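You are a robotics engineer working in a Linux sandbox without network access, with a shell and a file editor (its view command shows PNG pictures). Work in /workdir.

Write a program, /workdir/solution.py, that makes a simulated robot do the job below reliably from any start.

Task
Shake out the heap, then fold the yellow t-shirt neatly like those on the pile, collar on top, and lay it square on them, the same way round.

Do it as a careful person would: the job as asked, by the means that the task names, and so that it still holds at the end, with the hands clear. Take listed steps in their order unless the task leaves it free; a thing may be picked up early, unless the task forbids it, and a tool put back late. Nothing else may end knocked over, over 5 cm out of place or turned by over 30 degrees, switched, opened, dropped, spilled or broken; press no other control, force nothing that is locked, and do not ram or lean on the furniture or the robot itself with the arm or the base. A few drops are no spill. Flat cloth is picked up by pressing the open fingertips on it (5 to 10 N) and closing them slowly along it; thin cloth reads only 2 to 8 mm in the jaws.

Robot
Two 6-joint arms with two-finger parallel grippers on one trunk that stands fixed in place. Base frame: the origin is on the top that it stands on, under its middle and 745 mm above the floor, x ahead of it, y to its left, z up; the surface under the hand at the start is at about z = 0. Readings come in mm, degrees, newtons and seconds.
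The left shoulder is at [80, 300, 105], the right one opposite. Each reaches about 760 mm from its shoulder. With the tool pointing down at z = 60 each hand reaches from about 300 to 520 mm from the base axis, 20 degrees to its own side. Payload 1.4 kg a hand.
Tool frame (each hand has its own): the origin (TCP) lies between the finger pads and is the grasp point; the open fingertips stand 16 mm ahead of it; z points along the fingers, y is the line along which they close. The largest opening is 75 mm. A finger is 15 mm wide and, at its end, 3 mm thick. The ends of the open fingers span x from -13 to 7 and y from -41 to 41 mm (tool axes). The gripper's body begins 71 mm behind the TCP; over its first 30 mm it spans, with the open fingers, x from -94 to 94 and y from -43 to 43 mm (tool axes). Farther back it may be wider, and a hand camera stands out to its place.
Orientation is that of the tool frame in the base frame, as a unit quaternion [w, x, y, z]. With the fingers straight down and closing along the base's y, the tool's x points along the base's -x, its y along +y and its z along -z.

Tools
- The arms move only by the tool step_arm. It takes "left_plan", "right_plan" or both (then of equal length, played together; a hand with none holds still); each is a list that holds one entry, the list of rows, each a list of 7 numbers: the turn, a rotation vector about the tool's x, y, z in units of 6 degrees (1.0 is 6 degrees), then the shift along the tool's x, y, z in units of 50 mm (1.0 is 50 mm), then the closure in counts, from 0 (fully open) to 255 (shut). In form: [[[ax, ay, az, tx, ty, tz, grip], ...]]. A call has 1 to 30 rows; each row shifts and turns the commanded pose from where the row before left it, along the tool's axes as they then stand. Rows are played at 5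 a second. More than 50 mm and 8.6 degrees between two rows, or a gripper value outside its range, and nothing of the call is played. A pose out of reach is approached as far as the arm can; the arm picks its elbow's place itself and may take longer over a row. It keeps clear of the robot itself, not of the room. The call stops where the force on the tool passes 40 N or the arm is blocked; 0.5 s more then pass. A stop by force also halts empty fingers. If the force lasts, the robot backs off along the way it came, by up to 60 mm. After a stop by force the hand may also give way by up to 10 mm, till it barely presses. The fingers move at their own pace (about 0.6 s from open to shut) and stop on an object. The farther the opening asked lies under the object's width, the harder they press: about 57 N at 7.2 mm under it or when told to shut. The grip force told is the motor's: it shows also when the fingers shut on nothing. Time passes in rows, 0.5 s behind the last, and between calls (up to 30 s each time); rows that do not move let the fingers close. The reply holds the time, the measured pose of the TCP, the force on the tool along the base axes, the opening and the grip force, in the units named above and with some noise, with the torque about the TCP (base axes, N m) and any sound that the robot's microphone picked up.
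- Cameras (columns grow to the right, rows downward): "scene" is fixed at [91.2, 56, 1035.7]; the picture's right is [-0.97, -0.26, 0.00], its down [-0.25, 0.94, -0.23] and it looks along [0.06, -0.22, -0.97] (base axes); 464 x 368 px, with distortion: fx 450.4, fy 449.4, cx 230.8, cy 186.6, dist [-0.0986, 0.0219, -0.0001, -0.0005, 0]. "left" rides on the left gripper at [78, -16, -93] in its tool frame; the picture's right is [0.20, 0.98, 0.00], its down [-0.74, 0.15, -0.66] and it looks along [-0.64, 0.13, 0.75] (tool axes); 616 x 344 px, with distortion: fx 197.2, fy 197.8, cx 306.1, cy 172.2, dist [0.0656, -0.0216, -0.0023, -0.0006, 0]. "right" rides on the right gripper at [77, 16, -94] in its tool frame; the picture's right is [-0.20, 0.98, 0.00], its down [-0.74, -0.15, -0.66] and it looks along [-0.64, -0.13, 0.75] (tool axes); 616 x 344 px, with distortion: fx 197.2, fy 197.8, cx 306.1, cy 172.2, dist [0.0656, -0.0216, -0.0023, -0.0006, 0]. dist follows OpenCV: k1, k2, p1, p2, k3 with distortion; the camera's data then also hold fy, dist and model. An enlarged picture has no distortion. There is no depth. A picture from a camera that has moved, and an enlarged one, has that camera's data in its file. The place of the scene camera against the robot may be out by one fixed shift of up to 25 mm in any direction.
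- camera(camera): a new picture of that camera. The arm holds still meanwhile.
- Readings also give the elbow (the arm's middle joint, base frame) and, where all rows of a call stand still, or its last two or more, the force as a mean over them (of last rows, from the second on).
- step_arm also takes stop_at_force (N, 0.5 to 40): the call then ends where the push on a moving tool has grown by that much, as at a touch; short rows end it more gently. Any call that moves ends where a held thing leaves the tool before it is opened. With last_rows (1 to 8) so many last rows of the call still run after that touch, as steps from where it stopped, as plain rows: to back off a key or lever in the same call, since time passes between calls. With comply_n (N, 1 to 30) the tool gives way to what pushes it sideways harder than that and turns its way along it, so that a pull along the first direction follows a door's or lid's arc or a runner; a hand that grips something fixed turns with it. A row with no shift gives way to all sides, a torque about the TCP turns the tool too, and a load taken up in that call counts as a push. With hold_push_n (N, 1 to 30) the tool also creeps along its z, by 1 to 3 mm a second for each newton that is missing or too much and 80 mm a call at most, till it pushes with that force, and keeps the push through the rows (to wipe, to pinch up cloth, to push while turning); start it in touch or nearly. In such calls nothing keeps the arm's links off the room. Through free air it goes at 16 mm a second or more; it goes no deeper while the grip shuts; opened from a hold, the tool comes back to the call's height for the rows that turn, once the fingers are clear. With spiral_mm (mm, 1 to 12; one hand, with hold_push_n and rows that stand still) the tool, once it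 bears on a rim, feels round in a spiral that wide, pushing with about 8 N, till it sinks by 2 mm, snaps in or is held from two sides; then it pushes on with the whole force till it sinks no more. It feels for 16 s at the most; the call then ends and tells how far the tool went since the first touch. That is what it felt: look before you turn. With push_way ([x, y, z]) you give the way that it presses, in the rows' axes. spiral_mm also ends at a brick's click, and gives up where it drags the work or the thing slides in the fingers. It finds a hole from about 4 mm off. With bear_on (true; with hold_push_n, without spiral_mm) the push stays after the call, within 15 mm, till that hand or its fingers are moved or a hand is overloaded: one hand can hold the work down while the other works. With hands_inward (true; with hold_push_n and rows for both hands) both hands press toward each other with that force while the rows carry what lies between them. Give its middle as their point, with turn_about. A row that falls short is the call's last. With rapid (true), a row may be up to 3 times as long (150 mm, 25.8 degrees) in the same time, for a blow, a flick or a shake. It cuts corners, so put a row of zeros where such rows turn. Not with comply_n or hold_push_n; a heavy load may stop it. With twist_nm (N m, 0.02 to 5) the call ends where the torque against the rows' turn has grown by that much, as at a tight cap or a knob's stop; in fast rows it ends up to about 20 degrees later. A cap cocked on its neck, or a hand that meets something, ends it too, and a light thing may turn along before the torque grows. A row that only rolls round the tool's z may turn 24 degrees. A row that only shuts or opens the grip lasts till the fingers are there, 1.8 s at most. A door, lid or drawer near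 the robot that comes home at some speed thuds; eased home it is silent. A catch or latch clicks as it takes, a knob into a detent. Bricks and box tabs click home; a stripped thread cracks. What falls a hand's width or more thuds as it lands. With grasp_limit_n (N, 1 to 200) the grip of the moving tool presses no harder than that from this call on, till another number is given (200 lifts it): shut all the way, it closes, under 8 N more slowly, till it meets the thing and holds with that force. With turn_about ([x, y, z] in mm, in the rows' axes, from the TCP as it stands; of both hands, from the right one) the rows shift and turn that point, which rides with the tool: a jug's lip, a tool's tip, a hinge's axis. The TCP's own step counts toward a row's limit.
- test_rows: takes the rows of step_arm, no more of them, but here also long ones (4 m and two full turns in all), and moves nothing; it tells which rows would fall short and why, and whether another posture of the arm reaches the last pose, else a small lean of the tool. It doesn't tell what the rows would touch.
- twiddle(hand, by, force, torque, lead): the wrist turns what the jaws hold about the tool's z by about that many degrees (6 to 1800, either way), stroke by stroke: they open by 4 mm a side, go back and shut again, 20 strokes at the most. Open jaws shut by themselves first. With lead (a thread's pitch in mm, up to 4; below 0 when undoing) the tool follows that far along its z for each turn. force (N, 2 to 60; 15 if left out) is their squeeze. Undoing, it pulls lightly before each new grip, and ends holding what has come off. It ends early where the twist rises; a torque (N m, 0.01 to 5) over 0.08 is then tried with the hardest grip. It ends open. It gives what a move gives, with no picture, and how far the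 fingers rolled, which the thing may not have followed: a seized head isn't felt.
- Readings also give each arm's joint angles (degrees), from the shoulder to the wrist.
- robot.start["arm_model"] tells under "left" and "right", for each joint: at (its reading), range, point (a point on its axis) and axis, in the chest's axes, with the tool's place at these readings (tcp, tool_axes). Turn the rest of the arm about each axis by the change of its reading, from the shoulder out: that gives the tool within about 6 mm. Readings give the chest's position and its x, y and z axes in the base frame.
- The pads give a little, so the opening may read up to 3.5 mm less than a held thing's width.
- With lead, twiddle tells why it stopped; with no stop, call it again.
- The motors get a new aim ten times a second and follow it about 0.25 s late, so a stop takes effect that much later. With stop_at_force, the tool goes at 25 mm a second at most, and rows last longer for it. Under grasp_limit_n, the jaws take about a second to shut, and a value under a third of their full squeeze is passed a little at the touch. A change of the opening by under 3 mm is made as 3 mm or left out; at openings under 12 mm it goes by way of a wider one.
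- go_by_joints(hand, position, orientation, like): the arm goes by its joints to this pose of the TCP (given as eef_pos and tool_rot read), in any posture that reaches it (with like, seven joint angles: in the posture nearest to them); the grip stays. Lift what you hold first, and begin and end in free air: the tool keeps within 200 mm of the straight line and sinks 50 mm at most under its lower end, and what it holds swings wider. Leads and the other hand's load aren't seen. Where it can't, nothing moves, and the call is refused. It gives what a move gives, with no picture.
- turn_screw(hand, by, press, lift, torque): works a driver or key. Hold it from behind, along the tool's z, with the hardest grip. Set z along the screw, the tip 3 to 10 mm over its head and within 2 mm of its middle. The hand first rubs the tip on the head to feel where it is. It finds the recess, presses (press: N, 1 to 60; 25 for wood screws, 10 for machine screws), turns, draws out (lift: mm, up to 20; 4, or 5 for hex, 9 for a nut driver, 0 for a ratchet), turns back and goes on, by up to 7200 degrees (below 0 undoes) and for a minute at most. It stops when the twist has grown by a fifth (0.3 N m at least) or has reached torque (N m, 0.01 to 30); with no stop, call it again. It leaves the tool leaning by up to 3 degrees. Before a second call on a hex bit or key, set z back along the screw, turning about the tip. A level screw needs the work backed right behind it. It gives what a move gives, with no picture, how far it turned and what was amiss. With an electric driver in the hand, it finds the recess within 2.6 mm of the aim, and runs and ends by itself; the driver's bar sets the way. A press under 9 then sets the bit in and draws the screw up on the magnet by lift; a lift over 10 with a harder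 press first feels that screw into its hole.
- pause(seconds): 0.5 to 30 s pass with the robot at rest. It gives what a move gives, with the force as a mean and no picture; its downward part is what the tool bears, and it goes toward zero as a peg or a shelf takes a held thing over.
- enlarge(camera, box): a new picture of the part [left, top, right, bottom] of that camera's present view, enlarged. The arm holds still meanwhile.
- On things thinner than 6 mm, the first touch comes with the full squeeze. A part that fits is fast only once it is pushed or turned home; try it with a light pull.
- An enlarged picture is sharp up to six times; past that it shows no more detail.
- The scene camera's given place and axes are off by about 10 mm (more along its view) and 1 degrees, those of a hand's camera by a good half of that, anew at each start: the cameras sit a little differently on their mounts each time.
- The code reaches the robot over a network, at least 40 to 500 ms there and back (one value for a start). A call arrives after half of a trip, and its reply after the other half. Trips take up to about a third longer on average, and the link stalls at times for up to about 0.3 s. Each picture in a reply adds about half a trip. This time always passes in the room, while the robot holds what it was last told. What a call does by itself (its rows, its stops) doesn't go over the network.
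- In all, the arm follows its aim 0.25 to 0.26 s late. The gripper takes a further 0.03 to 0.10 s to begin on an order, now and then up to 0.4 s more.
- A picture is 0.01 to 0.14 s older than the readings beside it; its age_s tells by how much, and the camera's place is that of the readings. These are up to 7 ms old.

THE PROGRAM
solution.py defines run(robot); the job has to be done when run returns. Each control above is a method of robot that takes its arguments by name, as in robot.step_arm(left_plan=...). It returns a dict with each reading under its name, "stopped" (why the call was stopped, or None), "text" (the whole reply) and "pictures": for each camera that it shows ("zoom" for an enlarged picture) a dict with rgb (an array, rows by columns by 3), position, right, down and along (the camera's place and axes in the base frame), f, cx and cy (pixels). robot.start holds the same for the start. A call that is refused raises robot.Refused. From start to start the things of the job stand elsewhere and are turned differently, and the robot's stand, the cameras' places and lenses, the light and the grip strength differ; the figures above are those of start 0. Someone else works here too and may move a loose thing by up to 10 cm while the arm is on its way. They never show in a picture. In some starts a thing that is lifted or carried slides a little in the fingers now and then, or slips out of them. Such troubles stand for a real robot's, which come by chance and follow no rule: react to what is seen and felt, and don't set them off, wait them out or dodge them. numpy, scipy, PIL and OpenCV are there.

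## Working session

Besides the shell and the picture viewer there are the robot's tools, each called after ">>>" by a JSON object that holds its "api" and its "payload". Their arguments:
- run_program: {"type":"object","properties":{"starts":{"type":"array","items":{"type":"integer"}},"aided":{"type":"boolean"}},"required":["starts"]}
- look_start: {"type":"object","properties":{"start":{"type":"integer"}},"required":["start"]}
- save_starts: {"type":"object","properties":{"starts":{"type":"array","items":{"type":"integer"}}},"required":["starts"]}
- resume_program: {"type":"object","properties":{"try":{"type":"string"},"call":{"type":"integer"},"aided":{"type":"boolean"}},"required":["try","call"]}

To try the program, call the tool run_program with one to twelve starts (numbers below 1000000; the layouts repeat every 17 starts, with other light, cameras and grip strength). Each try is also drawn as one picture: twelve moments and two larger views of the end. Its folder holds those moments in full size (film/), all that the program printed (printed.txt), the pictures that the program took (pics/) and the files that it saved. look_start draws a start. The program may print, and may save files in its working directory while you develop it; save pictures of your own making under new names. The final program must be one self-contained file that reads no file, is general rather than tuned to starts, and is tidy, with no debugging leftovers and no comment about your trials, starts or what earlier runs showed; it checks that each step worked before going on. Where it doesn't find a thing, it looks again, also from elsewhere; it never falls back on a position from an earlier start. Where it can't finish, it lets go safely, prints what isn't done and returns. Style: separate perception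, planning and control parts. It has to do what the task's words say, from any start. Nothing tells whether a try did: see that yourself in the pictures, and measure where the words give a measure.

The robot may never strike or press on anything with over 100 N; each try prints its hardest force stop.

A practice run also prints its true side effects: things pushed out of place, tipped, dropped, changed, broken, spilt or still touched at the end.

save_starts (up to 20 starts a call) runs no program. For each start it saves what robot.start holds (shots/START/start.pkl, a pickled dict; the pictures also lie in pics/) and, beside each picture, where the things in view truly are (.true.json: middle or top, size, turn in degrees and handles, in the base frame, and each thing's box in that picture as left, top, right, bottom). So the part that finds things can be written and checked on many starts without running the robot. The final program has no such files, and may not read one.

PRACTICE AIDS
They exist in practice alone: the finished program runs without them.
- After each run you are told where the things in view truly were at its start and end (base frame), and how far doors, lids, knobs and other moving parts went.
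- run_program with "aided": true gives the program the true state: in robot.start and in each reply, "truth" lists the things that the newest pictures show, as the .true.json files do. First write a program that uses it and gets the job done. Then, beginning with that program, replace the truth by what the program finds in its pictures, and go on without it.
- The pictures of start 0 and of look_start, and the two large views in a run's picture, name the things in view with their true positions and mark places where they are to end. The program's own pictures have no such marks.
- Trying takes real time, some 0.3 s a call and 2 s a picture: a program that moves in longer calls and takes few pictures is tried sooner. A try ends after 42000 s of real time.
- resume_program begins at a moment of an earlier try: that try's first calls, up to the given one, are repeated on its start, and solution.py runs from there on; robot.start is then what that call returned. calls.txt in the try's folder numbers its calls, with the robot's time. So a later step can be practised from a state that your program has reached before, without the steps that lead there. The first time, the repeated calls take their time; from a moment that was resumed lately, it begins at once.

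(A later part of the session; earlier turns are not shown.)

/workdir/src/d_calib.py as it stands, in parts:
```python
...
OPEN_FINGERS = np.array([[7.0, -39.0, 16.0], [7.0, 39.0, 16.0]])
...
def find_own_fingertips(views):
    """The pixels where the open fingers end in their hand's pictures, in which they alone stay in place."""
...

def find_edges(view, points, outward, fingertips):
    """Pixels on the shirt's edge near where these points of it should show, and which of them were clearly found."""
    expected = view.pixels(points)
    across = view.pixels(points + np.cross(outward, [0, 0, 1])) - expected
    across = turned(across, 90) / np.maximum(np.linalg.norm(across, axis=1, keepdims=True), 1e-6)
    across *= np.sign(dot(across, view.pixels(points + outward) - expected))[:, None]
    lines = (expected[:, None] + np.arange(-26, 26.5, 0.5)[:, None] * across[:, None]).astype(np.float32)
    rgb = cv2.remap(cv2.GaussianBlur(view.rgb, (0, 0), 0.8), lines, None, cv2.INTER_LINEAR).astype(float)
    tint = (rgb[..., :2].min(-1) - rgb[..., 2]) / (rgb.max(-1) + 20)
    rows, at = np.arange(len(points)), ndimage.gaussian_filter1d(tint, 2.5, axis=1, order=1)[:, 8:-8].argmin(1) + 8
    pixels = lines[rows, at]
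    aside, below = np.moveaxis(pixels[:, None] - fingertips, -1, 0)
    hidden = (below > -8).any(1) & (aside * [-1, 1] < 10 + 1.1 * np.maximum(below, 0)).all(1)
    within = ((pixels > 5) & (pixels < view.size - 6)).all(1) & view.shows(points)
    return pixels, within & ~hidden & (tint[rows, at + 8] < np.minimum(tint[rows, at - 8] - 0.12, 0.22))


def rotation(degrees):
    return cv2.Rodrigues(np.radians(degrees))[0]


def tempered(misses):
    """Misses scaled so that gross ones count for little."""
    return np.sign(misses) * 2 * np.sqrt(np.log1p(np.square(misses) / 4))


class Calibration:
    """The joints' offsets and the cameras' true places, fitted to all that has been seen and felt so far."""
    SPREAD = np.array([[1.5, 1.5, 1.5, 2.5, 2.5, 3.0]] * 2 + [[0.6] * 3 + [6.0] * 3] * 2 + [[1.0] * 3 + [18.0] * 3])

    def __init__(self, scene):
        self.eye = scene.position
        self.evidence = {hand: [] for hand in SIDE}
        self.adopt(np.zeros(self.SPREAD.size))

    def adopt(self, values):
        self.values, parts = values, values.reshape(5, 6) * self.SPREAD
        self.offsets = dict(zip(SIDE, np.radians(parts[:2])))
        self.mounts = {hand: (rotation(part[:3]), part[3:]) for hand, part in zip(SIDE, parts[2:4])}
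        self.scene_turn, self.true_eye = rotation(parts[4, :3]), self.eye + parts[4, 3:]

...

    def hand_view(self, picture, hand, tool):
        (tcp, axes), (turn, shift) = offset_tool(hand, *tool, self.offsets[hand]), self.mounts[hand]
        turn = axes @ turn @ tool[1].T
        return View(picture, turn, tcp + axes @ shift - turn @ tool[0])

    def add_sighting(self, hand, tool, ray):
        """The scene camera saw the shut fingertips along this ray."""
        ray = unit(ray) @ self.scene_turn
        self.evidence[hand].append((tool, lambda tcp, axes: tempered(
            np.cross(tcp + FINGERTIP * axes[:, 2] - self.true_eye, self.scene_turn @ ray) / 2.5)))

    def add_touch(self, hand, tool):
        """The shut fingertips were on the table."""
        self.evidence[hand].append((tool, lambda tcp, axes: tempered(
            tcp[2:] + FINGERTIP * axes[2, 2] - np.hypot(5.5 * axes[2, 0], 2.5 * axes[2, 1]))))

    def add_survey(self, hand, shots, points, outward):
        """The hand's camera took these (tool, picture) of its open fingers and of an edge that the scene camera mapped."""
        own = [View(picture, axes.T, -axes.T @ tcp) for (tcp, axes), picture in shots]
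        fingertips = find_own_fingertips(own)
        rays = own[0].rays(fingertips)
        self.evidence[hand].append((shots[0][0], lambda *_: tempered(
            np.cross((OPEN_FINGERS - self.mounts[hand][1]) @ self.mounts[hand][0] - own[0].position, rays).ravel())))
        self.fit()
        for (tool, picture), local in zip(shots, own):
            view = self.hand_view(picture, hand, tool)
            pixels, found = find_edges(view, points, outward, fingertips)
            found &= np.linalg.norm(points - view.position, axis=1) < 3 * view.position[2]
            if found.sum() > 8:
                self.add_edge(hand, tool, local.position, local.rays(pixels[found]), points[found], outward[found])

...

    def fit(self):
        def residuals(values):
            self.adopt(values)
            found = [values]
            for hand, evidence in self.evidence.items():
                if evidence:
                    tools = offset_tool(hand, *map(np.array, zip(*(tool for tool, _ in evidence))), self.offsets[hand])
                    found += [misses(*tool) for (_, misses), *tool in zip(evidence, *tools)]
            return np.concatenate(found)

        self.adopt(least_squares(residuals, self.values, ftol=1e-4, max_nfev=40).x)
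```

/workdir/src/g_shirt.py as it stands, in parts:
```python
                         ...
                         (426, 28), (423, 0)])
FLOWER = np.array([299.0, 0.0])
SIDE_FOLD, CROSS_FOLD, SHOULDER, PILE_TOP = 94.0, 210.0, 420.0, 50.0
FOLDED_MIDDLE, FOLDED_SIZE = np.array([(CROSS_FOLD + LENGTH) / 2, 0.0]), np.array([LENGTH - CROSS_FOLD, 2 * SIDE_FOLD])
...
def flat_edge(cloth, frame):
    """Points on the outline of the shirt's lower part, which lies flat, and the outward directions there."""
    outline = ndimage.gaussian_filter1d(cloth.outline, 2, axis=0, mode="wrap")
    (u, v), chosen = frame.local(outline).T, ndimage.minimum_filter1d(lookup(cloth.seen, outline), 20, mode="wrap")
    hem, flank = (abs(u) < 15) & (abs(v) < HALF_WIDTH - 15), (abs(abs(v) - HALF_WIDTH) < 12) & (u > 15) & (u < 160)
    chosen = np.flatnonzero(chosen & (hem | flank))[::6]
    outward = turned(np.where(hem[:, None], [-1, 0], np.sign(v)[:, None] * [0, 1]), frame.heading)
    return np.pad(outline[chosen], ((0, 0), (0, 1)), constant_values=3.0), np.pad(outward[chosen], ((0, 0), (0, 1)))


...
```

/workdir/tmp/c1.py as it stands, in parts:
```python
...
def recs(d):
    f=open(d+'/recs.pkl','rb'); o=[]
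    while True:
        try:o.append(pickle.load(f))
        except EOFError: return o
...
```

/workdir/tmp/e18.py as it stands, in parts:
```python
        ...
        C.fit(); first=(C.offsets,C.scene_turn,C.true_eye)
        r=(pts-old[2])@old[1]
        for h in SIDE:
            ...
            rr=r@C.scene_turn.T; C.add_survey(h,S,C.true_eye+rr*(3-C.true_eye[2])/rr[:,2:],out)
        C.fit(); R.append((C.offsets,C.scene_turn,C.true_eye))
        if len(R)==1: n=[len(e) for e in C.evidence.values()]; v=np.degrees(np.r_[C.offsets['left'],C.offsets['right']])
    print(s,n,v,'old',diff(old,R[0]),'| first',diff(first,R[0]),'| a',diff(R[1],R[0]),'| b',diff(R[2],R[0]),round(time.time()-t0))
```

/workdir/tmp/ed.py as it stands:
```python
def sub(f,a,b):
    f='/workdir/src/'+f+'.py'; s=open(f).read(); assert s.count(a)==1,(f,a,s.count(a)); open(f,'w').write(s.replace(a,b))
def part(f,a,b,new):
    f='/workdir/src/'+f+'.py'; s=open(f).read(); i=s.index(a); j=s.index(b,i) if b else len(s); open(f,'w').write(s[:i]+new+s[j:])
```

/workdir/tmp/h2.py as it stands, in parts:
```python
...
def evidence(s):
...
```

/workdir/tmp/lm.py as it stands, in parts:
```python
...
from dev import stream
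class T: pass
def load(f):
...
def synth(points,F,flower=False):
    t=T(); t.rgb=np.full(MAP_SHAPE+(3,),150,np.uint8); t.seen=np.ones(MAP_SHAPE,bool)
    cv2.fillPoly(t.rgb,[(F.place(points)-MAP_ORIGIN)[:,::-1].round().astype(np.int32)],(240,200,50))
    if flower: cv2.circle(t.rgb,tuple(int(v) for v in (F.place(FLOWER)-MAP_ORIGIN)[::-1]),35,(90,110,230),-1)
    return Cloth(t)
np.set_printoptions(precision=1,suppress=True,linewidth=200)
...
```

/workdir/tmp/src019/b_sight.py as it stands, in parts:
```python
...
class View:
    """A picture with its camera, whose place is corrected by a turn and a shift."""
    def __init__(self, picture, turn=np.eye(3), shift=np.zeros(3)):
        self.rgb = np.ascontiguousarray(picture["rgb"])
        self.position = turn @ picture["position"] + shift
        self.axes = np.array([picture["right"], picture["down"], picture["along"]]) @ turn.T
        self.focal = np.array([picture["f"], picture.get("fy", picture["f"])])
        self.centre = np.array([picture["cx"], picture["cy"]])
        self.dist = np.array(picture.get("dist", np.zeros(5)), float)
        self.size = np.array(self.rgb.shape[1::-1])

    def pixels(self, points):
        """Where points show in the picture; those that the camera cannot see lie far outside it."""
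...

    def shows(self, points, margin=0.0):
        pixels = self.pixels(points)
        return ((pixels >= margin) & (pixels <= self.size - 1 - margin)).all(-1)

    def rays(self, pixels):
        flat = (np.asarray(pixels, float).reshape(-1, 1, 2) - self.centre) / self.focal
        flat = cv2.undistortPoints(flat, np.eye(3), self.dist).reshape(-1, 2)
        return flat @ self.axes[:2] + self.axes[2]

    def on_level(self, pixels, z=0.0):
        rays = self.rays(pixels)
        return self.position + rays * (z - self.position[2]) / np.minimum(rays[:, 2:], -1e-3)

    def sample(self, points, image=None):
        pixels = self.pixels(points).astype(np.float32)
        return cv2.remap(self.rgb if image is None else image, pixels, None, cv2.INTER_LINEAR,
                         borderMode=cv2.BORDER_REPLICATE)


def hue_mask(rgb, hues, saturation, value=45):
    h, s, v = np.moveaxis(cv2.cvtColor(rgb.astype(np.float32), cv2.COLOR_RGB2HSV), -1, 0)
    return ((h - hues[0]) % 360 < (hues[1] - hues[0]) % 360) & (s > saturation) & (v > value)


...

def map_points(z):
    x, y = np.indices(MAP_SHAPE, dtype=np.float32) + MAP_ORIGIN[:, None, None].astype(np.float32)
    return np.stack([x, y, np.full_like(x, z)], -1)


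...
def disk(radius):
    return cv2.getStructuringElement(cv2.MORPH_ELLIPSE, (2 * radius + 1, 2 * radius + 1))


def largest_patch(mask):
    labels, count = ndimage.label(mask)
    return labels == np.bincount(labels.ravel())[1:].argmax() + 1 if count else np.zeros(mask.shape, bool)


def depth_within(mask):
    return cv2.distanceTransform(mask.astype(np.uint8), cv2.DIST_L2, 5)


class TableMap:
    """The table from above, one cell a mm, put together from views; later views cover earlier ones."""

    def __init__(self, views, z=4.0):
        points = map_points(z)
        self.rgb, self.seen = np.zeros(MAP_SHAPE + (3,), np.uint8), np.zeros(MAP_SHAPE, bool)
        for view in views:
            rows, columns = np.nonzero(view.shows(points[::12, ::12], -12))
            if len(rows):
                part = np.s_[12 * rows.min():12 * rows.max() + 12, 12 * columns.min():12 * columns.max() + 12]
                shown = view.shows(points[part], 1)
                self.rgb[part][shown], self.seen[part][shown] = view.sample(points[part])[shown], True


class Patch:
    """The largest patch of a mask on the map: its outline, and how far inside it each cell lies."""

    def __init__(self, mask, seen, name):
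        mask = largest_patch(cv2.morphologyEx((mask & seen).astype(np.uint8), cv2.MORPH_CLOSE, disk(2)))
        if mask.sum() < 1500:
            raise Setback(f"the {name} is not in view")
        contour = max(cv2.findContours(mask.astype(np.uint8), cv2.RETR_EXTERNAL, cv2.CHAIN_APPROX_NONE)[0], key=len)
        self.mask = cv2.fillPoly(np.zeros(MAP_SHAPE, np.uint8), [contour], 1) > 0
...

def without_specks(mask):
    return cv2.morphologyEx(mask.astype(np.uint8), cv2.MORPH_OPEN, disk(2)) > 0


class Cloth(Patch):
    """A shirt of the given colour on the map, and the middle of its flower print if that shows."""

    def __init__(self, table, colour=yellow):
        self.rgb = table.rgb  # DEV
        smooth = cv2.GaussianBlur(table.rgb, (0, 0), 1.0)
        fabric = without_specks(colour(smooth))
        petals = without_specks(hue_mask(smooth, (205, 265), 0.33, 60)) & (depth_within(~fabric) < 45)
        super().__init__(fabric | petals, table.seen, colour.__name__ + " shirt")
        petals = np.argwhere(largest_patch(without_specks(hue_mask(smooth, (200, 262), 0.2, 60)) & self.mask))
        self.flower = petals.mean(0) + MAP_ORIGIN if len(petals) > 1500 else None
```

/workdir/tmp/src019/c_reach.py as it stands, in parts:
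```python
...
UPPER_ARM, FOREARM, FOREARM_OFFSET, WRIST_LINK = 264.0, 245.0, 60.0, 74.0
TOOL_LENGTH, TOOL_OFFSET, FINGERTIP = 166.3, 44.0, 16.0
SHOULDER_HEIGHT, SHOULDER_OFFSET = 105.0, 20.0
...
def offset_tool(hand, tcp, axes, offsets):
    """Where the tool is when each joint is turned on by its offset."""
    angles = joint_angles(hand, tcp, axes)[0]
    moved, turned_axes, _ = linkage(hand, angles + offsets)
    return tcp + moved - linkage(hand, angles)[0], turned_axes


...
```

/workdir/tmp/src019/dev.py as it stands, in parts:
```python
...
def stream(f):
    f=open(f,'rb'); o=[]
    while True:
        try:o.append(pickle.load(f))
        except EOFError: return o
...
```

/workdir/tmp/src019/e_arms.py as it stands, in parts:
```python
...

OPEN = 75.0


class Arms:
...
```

View /workdir/tmp/a.png

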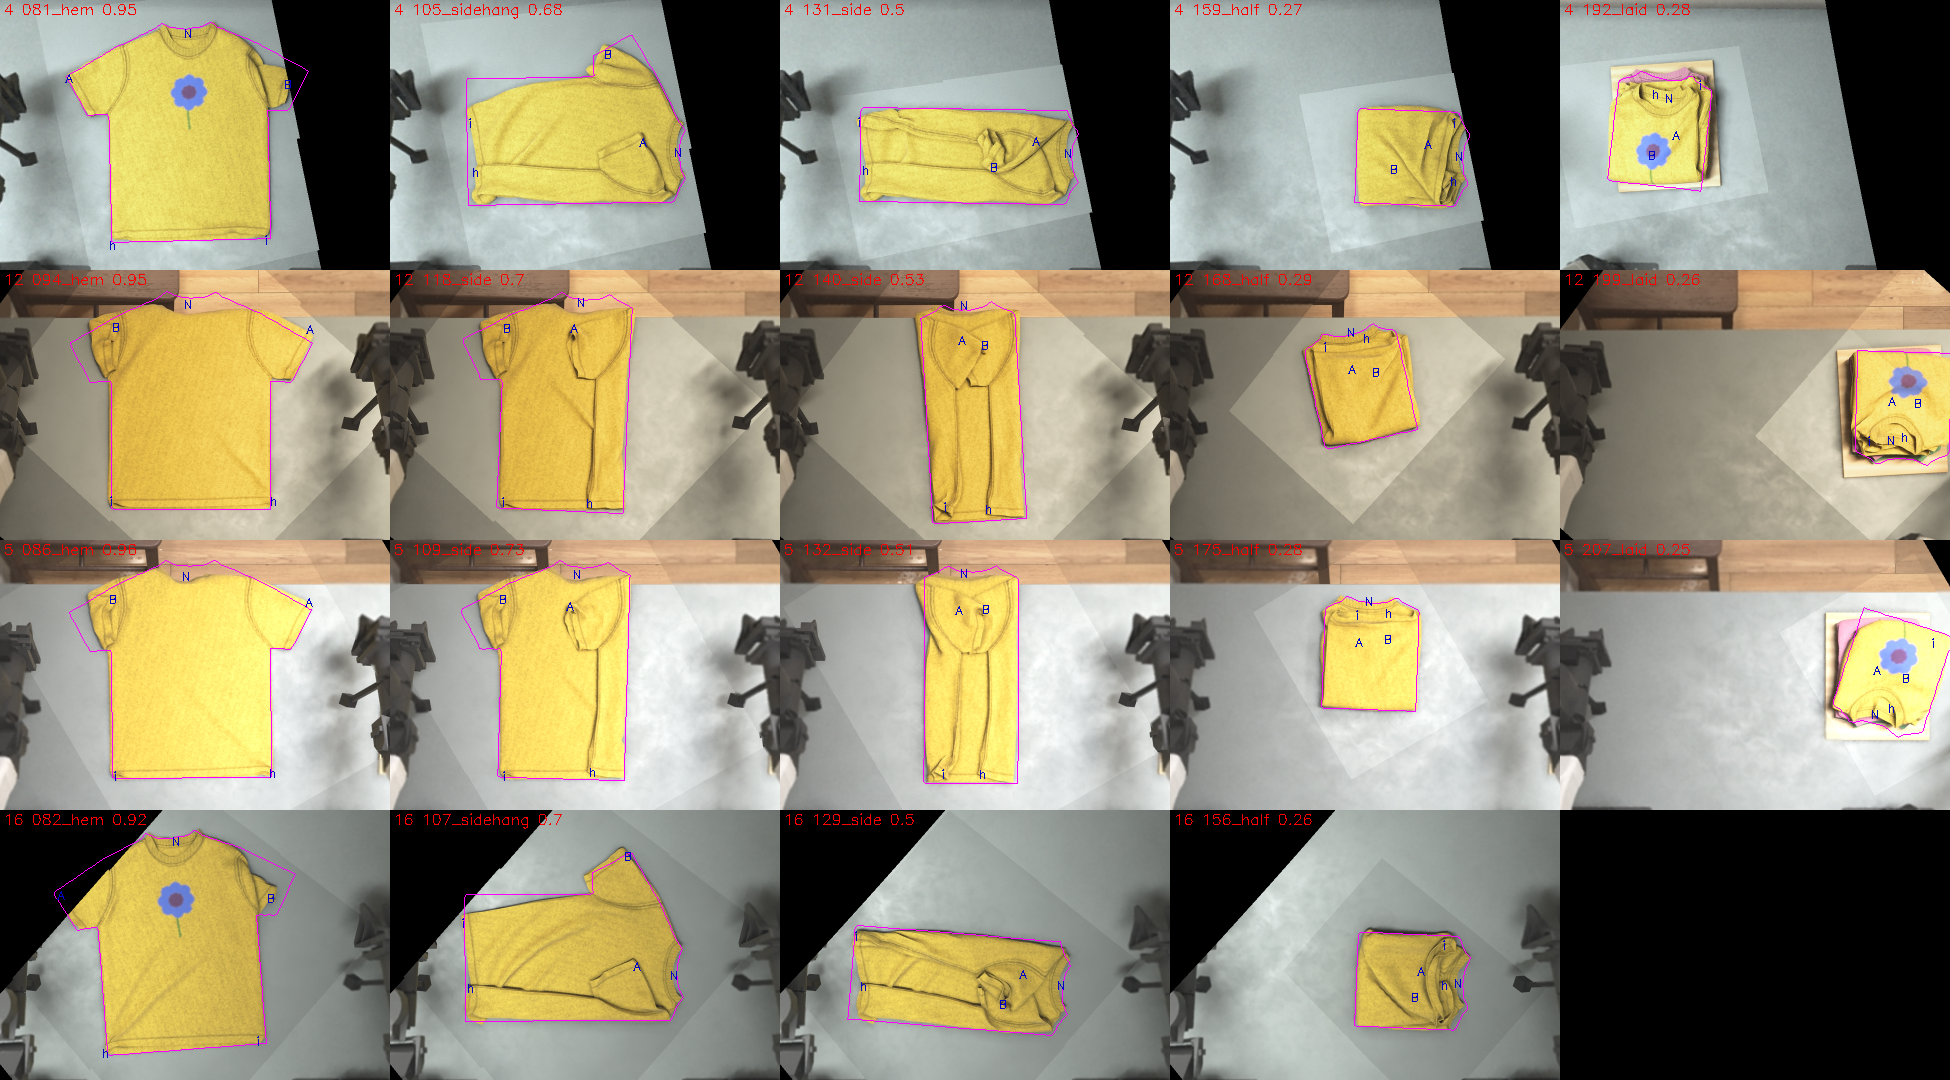

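```bash
cd /workdir && cp -r src tmp/src020 && cp solution.py tmp/sol020.py && cat > tmp/p1.py <<'EOF'
from ed import *
sub('d_calib','''    SPREAD = np.array([[1.5, 1.5, 1.5, 2.5, 2.5, 3.0]] * 2 + [[0.6] * 3 + [6.0] * 3] * 2 + [[1.0] * 3 + [18.0] * 3])
''','''    SPREAD = np.array([1.5, 1.5, 1.5, 2.5, 2.5, 3.0] * 2 + ([0.6] * 3 + [6.0] * 3) * 2 + [1.0] * 3 + [18.0] * 3 + [2.0])
''')
sub('d_calib','''        self.values, parts = values, values.reshape(5, 6) * self.SPREAD
''','''        *parts, self.give = values * self.SPREAD
        self.values, parts = values, np.reshape(parts, (5, 6))
''')
sub('d_calib','''        """The shut fingertips were on the table."""
        self.evidence[hand].append((tool, lambda tcp, axes: tempered(
            tcp[2:] + FINGERTIP * axes[2, 2] - np.hypot(5.5 * axes[2, 0], 2.5 * axes[2, 1]))))
''','''        """The shut fingertips were on the table, but for the arm's give."""
        self.evidence[hand].append((tool, lambda tcp, axes: tempered(
            tcp[2:] + FINGERTIP * axes[2, 2] - np.hypot(5.5 * axes[2, 0], 2.5 * axes[2, 1]) + self.give)))
''')
part('d_calib','    def add_survey','    def fit(self)','''    def on_cloth(self, scene_rays):
        """Where rays of the scene camera, in its uncorrected axes, meet the cloth on the table."""
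        rays = scene_rays @ self.scene_turn.T
        return self.true_eye + rays * (EDGE_HEIGHT - self.true_eye[2]) / rays[:, 2:]

    def add_survey(self, shots, points, outward):
        """The hands' cameras took these (tool, picture) of their open fingers and of an edge that the scene camera mapped."""
        scene_rays = (points - self.true_eye) @ self.scene_turn
        for hand in shots:
            own = [View(picture, axes.T, -axes.T @ tcp) for (tcp, axes), picture in shots[hand]]
            if hand not in self.fingertips:
                self.add_fingertips(hand, shots[hand][0][0], own)
            for (tool, picture), local in zip(shots[hand], own):
                view, points = self.hand_view(picture, hand, tool), self.on_cloth(scene_rays)
                pixels, found = find_edges(view, points, outward, self.fingertips[hand])
                found &= np.linalg.norm(points - view.position, axis=1) < 3 * view.position[2]
                if found.sum() > 8:
                    self.add_edge(hand, tool, local.position, local.rays(pixels[found]), scene_rays[found], outward[found])
        self.fit()

    def add_fingertips(self, hand, tool, views):
        self.fingertips[hand] = find_own_fingertips(views)
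        camera, rays = views[0].position, views[0].rays(self.fingertips[hand])
        self.evidence[hand].append((tool, lambda *_: tempered(
            np.cross((OPEN_FINGERS - self.mounts[hand][1]) @ self.mounts[hand][0] - camera, rays).ravel())))
        self.fit()

    def add_edge(self, hand, tool, camera, rays, scene_rays, outward):
        def misses(tcp, axes):
            turn, shift = self.mounts[hand]
            eye, seen = tcp + axes @ (turn @ camera + shift), rays @ (axes @ turn).T
            seen *= (EDGE_HEIGHT - eye[2]) / seen[:, 2:]
            distance = np.linalg.norm(seen, axis=1)
            doubt = (0.7 + distance / 200) * distance / eye[2]
            return tempered(dot(eye + seen - self.on_cloth(scene_rays), outward) / doubt) * np.sqrt(12 / len(rays))

        self.evidence[hand].append((tool, misses))

''')
sub('d_calib','''        self.evidence = {hand: [] for hand in SIDE}
''','''        self.evidence, self.fingertips = {hand: [] for hand in SIDE}, {}
''')
sub('g_shirt','constant_values=3.0)','constant_values=EDGE_HEIGHT)')
sub('g_shirt','''FLOWER = np.array([299.0, 0.0])
''','''FLOWER, EDGE_HEIGHT = np.array([299.0, 0.0]), 3.0
''')
EOF
cd tmp && python p1.py && sed -i 's/^        r=(pts-old\[2\])@old\[1\]$/        r=(pts-old[2])@old[1]/; /^        for h in SIDE:$/,/add_survey/d' e18.py && sed -i 's/^        C.fit(); R.append/        C.add_survey({h:[(tool(r_,h),p) for hh,k,r_,p in P if hh==h and k=="air"][sl] for h in SIDE},C.on_cloth(r),out); gv=C.give; R.append/; s/round(time.time()-t0))/round(time.time()-t0),round(gv,1))/' e18.py && (python e18.py 1 3 8 > o1.txt 2>&1 & python e18.py 9 10 12 > o2.txt 2>&1; wait; cat o1.txt o2.txt)
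```

```text
1 [34, 34] [ 1.1  1.3 -0.9  1.6 -0.7 -1.8  0.5  0.8 -0.4  0.1 -0.5  0.5] old  6/-3.9/2.0 5/-3.2/0.7 | first  6/-3.3/2.0 6/-2.5/0.8 | a  2/-1.2/0.2 2/-1.5/0.2 | b  3/-1.0/0.7 3/-0.8/0.6 6 1.9
3 [30, 32] [-1.   0.6 -0.4 -1.4  1.6 -1.2 -0.9  1.3 -1.   0.4 -0.4  1.5] old  2/-2.8/0.9 4/-4.2/2.1 | first  3/-2.7/0.8 4/-4.1/2.1 | a  2/-0.7/0.3 4/-1.8/1.1 | b  1/-0.6/0.3 4/-1.3/0.4 7 2.1
8 [26, 38] [-0.8  0.7 -0.4 -1.3  1.8 -0.9 -0.9  1.  -0.8  0.1  0.6  1.3] old  8/-3.8/2.3 6/-3.1/1.7 | first  10/-2.9/2.0 6/-2.1/1.8 | a  3/-1.6/0.5 2/-1.6/0.3 | b  3/-0.7/0.1 3/-0.0/0.6 6 2.4
9 [36, 28] [-1.2  0.7 -0.3 -0.1  1.1  0.9 -0.8  0.9 -0.2  2.2 -1.3  4. ] old  4/-3.1/0.5 12/-4.1/2.9 | first  4/-2.6/0.5 10/-3.6/3.0 | a  2/-2.1/0.2 3/-2.3/0.1 | b  3/-3.5/0.3 2/-3.2/0.4 6 -0.6
10 [27, 28] [ 2.7  0.1  1.1  2.3 -2.7 -0.9  1.1  1.3 -0.9  0.4 -0.8  1.8] old  26/-3.6/3.4 10/-4.5/2.0 | first  27/-3.3/3.8 9/-4.1/2.1 | a  4/-0.2/0.5 7/-1.5/1.2 | b  3/0.1/0.1 4/-1.2/0.6 6 2.8
12 [32, 35] [-0.8  1.  -0.7  3.4  1.9  4.   0.1  0.3  0.3  2.4  0.  -3.3] old  7/-1.3/2.2 5/-1.5/1.2 | first  5/-0.2/1.8 4/-0.4/1.0 | a  1/-0.2/0.5 2/-0.4/0.5 | b  1/0.3/0.1 1/0.1/0.1 7 0.7
```

```bash
cd /workdir && cat > tmp/e19.py <<'EOF'
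import sys,glob; sys.path.insert(0,'/workdir/src')
from dev import *
import collections
for d in sorted(glob.glob('/workdir/runs/01[2-9]_*')+glob.glob('/workdir/runs/020_*')):
    try: R=stream(d+'/recs.pkl')
    except Exception as e: continue
    last={}; o=[]; pinched=False
    for n,name,kw,r in R:
        if name=='step_arm' and 'left_plan' in kw and 'right_plan' in kw and r['left_eef_pos'][2]<30: pinched=True
        if 'hold_push_n' in kw: break
        for t in r.get('truth') or []:
            k=t['name']
            if 'centre' not in t or ('yellow' in k and pinched): continue
            c=np.array(t['centre'][:2])
            if k in last and np.linalg.norm(c-last[k])>12: o.append((n,k[:22],(c-last[k]).round().tolist()))
            last[k]=c
    if o: print(d[14:],o[:3])
print(list(last))
EOF
python tmp/e19.py | cut -c1-250; ls runs/019_start12 | head -30 | tr '\n' ' '
```

```text
014_start0 [(52, 'folded pink t-shirt', [26.0, 57.0]), (53, 'folded pink t-shirt', [8.0, 46.0])]
014_start10 [(41, 'folded pink t-shirt', [32.0, -6.0]), (42, 'folded pink t-shirt', [22.0, -5.0])]
014_start13 [(46, 'folded pink t-shirt', [15.0, 69.0]), (47, 'folded pink t-shirt', [2.0, 68.0]), (48, 'folded pink t-shirt', [-4.0, 59.0])]
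014_start3 [(38, 'folded pink t-shirt', [64.0, -10.0]), (38, 'folded green t-shirt', [64.0, -9.0]), (38, 'shirt board', [62.0, -9.0])]
014_start5 [(46, 'folded pink t-shirt', [13.0, 26.0]), (46, 'folded green t-shirt', [12.0, 25.0]), (46, 'shirt board', [13.0, 24.0])]
014_start7 [(37, 'folded pink t-shirt', [68.0, -44.0]), (37, 'folded green t-shirt', [66.0, -44.0]), (38, 'folded pink t-shirt', [47.0, -45.0])]
['yellow t-shirt', 'folded pink t-shirt', 'folded green t-shirt', 'shirt board']
calls.txt film film.png keep.pkl log.txt map_071_cuff.png map_082_p1.png map_094_hem.png map_106_p2.png map_118_side.png map_128_p3.png map_140_side.png map_154_aim.png map_158_p4.png map_168_half.png map_179_pile.png map_189_p5.png map_199_laid.png maps.pkl pics printed.txt probe_1_held_left.jpg probe_1_held_right.jpg probe_1_off_left.jpg probe_1_off_right.jpg probe_1_opened_left.jpg probe_1_opened_right.jpg probe_1_pinched_left.jpg probe_1_pinched_right.jpg probe_2_held_left.jpg 
```

```bash
cd /workdir/tmp && cat > p1.py <<'EOF'
from ed import *
sub('b_sight','''        self.size = np.array(self.rgb.shape[1::-1])
''','''        self.size = np.array(self.rgb.shape[1::-1])
        self.fingertips = None
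''')
part('b_sight','    def shows(self','    def rays(','''    def clear(self, pixels, margin=0.0):
        """Which pixels lie within the picture, and not on the fingers of the hand that took it."""
        within = ((pixels >= margin) & (pixels <= self.size - 1 - margin)).all(-1)
        if self.fingertips is None:
            return within
        aside, below = np.moveaxis(pixels[..., None, :] - self.fingertips, -1, 0)
        return within & ~((below > -8).any(-1) & (aside * [-1, 1] < 10 + 1.1 * np.maximum(below, 0)).all(-1))

    def shows(self, points, margin=0.0):
        return self.clear(self.pixels(points), margin)

''')
part('b_sight','    def on_level(','def hue_mask','''    def sample(self, points):
        return cv2.remap(self.rgb, self.pixels(points).astype(np.float32), None, cv2.INTER_LINEAR, borderMode=cv2.BORDER_REPLICATE)


''')
sub('b_sight','''def map_points(z):
    x, y = np.indices(MAP_SHAPE, dtype=np.float32) + MAP_ORIGIN[:, None, None].astype(np.float32)
    return np.stack([x, y, np.full_like(x, z)], -1)
''','''def at_height(points, z):
    return np.insert(np.asarray(points, float), 2, z, axis=-1)
''')
part('b_sight','class TableMap','class Patch','''def without_specks(mask):
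    return cv2.morphologyEx(mask.astype(np.uint8), cv2.MORPH_OPEN, disk(2)) > 0


class TableMap:
    """The level z from above, one cell a mm, put together from one camera's views; later views cover earlier ones."""

    def __init__(self, views, z=4.0):
        points = at_height(np.moveaxis(np.indices(MAP_SHAPE), 0, -1) + MAP_ORIGIN, z)
        self.rgb, self.seen = np.zeros(MAP_SHAPE + (3,), np.uint8), np.zeros(MAP_SHAPE, bool)
        for view in views:
            rows, columns = np.nonzero(view.shows(points[::12, ::12], -12))
            if len(rows):
                part = np.s_[12 * rows.min():12 * rows.max() + 12, 12 * columns.min():12 * columns.max() + 12]
                shown = view.shows(points[part], 1)
                self.rgb[part][shown], self.seen[part][shown] = view.sample(points[part])[shown], True

    def masks(self, colour):
        """What is seen, what is cloth of that colour, and what is blue like the flower printed on it."""
        smooth = cv2.GaussianBlur(self.rgb, (0, 0), 1.0)
        fabric = without_specks(colour(smooth))
        petals = without_specks(hue_mask(smooth, (205, 265), 0.33, 60)) & (depth_within(~fabric) < 45)
        return np.array([self.seen, fabric | petals, without_specks(hue_mask(smooth, (200, 262), 0.2, 60))])


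''')
part('b_sight','''def without_specks(mask):
    return cv2.morphologyEx(mask.astype(np.uint8), cv2.MORPH_OPEN, disk(2)) > 0


class Cloth''',None,'''class Cloth(Patch):
    """A shirt of the given colour, and the middle of its print if that shows; later maps fill the gaps of earlier ones."""

    def __init__(self, maps, colour=yellow):
        masks = maps[0].masks(colour)
        self.rgb = maps[0].rgb.copy()  # DEV
        for more in maps[1:]:
            gaps = (depth_within(masks[0]) < 4) & more.seen
            self.rgb[gaps] = more.rgb[gaps]  # DEV
            masks = np.where(gaps, more.masks(colour), masks)
        seen, fabric, blue = masks
        super().__init__(fabric, seen, colour.__name__ + " shirt")
        petals = np.argwhere(largest_patch(blue & self.mask))
        self.flower = petals.mean(0) + MAP_ORIGIN if len(petals) > 1500 else None
''')
sub('d_calib','def find_edges(view, points, outward, fingertips):','def find_edges(view, points, outward):')
part('d_calib','''    aside, below = np.moveaxis(pixels[:, None]''','def rotation','''    sharp = tint[rows, at + 8] < np.minimum(tint[rows, at - 8] - 0.12, 0.22)
    return pixels, sharp & view.clear(pixels, 5) & view.shows(points)


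''')
part('d_calib','    def hand_view','    def add_sighting','''    def hand_view(self, picture, hand, tool, opening=OPEN):
        (tcp, axes), (turn, shift) = offset_tool(hand, *tool, self.offsets[hand]), self.mounts[hand]
        turn = axes @ turn @ tool[1].T
        view = View(picture, turn, tcp + axes @ shift - turn @ tool[0])
        view.fingertips = view.pixels(tcp + OPEN_FINGERS * [1, opening / OPEN, 1] @ axes.T)
        return view

''')
sub('d_calib','self.evidence, self.fingertips = {hand: [] for hand in SIDE}, {}','self.evidence = {hand: [] for hand in SIDE}')
sub('d_calib','''            if hand not in self.fingertips:
''','''            if len(own) >= 6:
''')
sub('d_calib','find_edges(view, points, outward, self.fingertips[hand])','find_edges(view, points, outward)')
sub('d_calib','''        self.fingertips[hand] = find_own_fingertips(views)
        camera, rays = views[0].position, views[0].rays(self.fingertips[hand])
''','''        camera, rays = views[0].position, views[0].rays(find_own_fingertips(views))
''')
sub('e_arms','''OPEN = 75.0

''','')
sub('c_reach','TOOL_LENGTH, TOOL_OFFSET, FINGERTIP = 166.3, 44.0, 16.0','TOOL_LENGTH, TOOL_OFFSET, FINGERTIP, OPEN = 166.3, 44.0, 16.0, 75.0')
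sub('g_shirt','''    return np.pad(outline[chosen], ((0, 0), (0, 1)), constant_values=EDGE_HEIGHT), np.pad(outward[chosen], ((0, 0), (0, 1)))''','''    return at_height(outline[chosen], EDGE_HEIGHT), at_height(outward[chosen], 0.0)''')
EOF
python p1.py && sed -i 's/return Cloth(t)/return Cloth([t])/; s/^class T: pass/class T(TableMap):\n    def __init__(s): pass/' lm.py && sed -i 's/cloth=Cloth(load(\(.*\)))$/cloth=Cloth([load(\1)])/' h2.py && grep -n "cloth=Cloth" h2.py; cat hm.py | head -30; python e18.py 10
```

```text
6:    cloth=Cloth([load(d+'/'+stream(d+'/maps.pkl')[0][0])])
import sys; sys.path.insert(0,'/workdir/tmp'); sys.path.insert(0,'/workdir/src')
from lm import *
from c_reach import *
def samples(d):
    """hand pictures with the reading before them and the maps before/after"""
    R=stream(d+'/recs.pkl'); off=[k for k in stream(d+'/keep.pkl') if k[1]=='state'][0][2]
    P=sorted(f for f in glob.glob(d+'/pics/*.png') if not f.split('/')[-1].startswith('000')); k=0; last=None; out=[]
    for n,name,kw,r in R:
        if 'left_eef_pos' in r: last=r
        if name in ('camera','enlarge'):
            f=P[k]; k+=1
            if kw['camera']!='scene': assert kw['camera'] in f,(f,kw); out.append((n,kw['camera'],f,last))
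    return off,out
def tool(r,h): return np.array(r[h+'_eef_pos']),Rotation.from_quat(r[h+'_tool_rot'],scalar_first=True).as_matrix()
def hview(f,r,h,off):
    tcp,axes=tool(r,h); t,a=offset_tool(h,tcp,axes,off[h]); turn=a@axes.T
    return View(picture(f),turn,t-turn@tcp),t,a
def border(v,t,a,gap,cloth,balls,keep_off=0):
    m=cv2.morphologyEx(yellow(cv2.GaussianBlur(v.rgb,(0,0),.8)).astype(np.uint8),cv2.MORPH_CLOSE,disk(1))
    C=[c[:,0] for c in cv2.findContours(m,cv2.RETR_EXTERNAL,cv2.CHAIN_APPROX_NONE)[0] if len(c)>60]
    if not C: return np.zeros((0,2))
    px=np.vstack(C)[::3].astype(float); tip=v.pixels(t+a@[5,0,16])
    ok=(px>2).all(1)&(px<v.size-3).all(1)&~((px[:,1]>tip[1]-12)&(abs(px[:,0]-tip[0])<(gap/2+10)*1.5+.65*(px[:,1]-tip[1])))
    px=px[ok]; rays=v.rays(px); rays/=np.linalg.norm(rays,axis=1)[:,None]; P=v.on_level(px,2.)
    ok=(rays[:,2]<-.12)&(abs(lookup(cloth.inside,P))<25/np.maximum(-rays[:,2],.4))&lookup(cloth.seen,P)&(np.linalg.norm(P[:,:2]-t[:2],axis=1)>keep_off)&(P[:,0]<530)
    ok&=(np.linalg.norm(np.cross((balls-v.position)[None],rays[:,None]),axis=-1)>BALL_RADII+15).all(1)
    return px[ok]
def dist(cloth,pos,rays,z=2.5):
    P=pos+rays*(z-pos[2])/np.minimum(rays[:,2:],-.02); return ndimage.map_coordinates(cloth.inside,(P[:,:2]-MAP_ORIGIN).T,float,order=1,mode='nearest')
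def data(d):
10 [25, 28] [ 2.4  0.1  1.3  2.2 -2.8 -1.   1.1  1.3 -0.9  0.5 -0.8  1.8] old  25/-4.1/3.3 10/-4.7/2.1 | first  26/-3.8/3.7 8/-4.4/2.2 | a  3/-0.7/0.5 6/-1.7/1.2 | b  3/-0.2/0.1 4/-1.3/0.6 3 3.0
```

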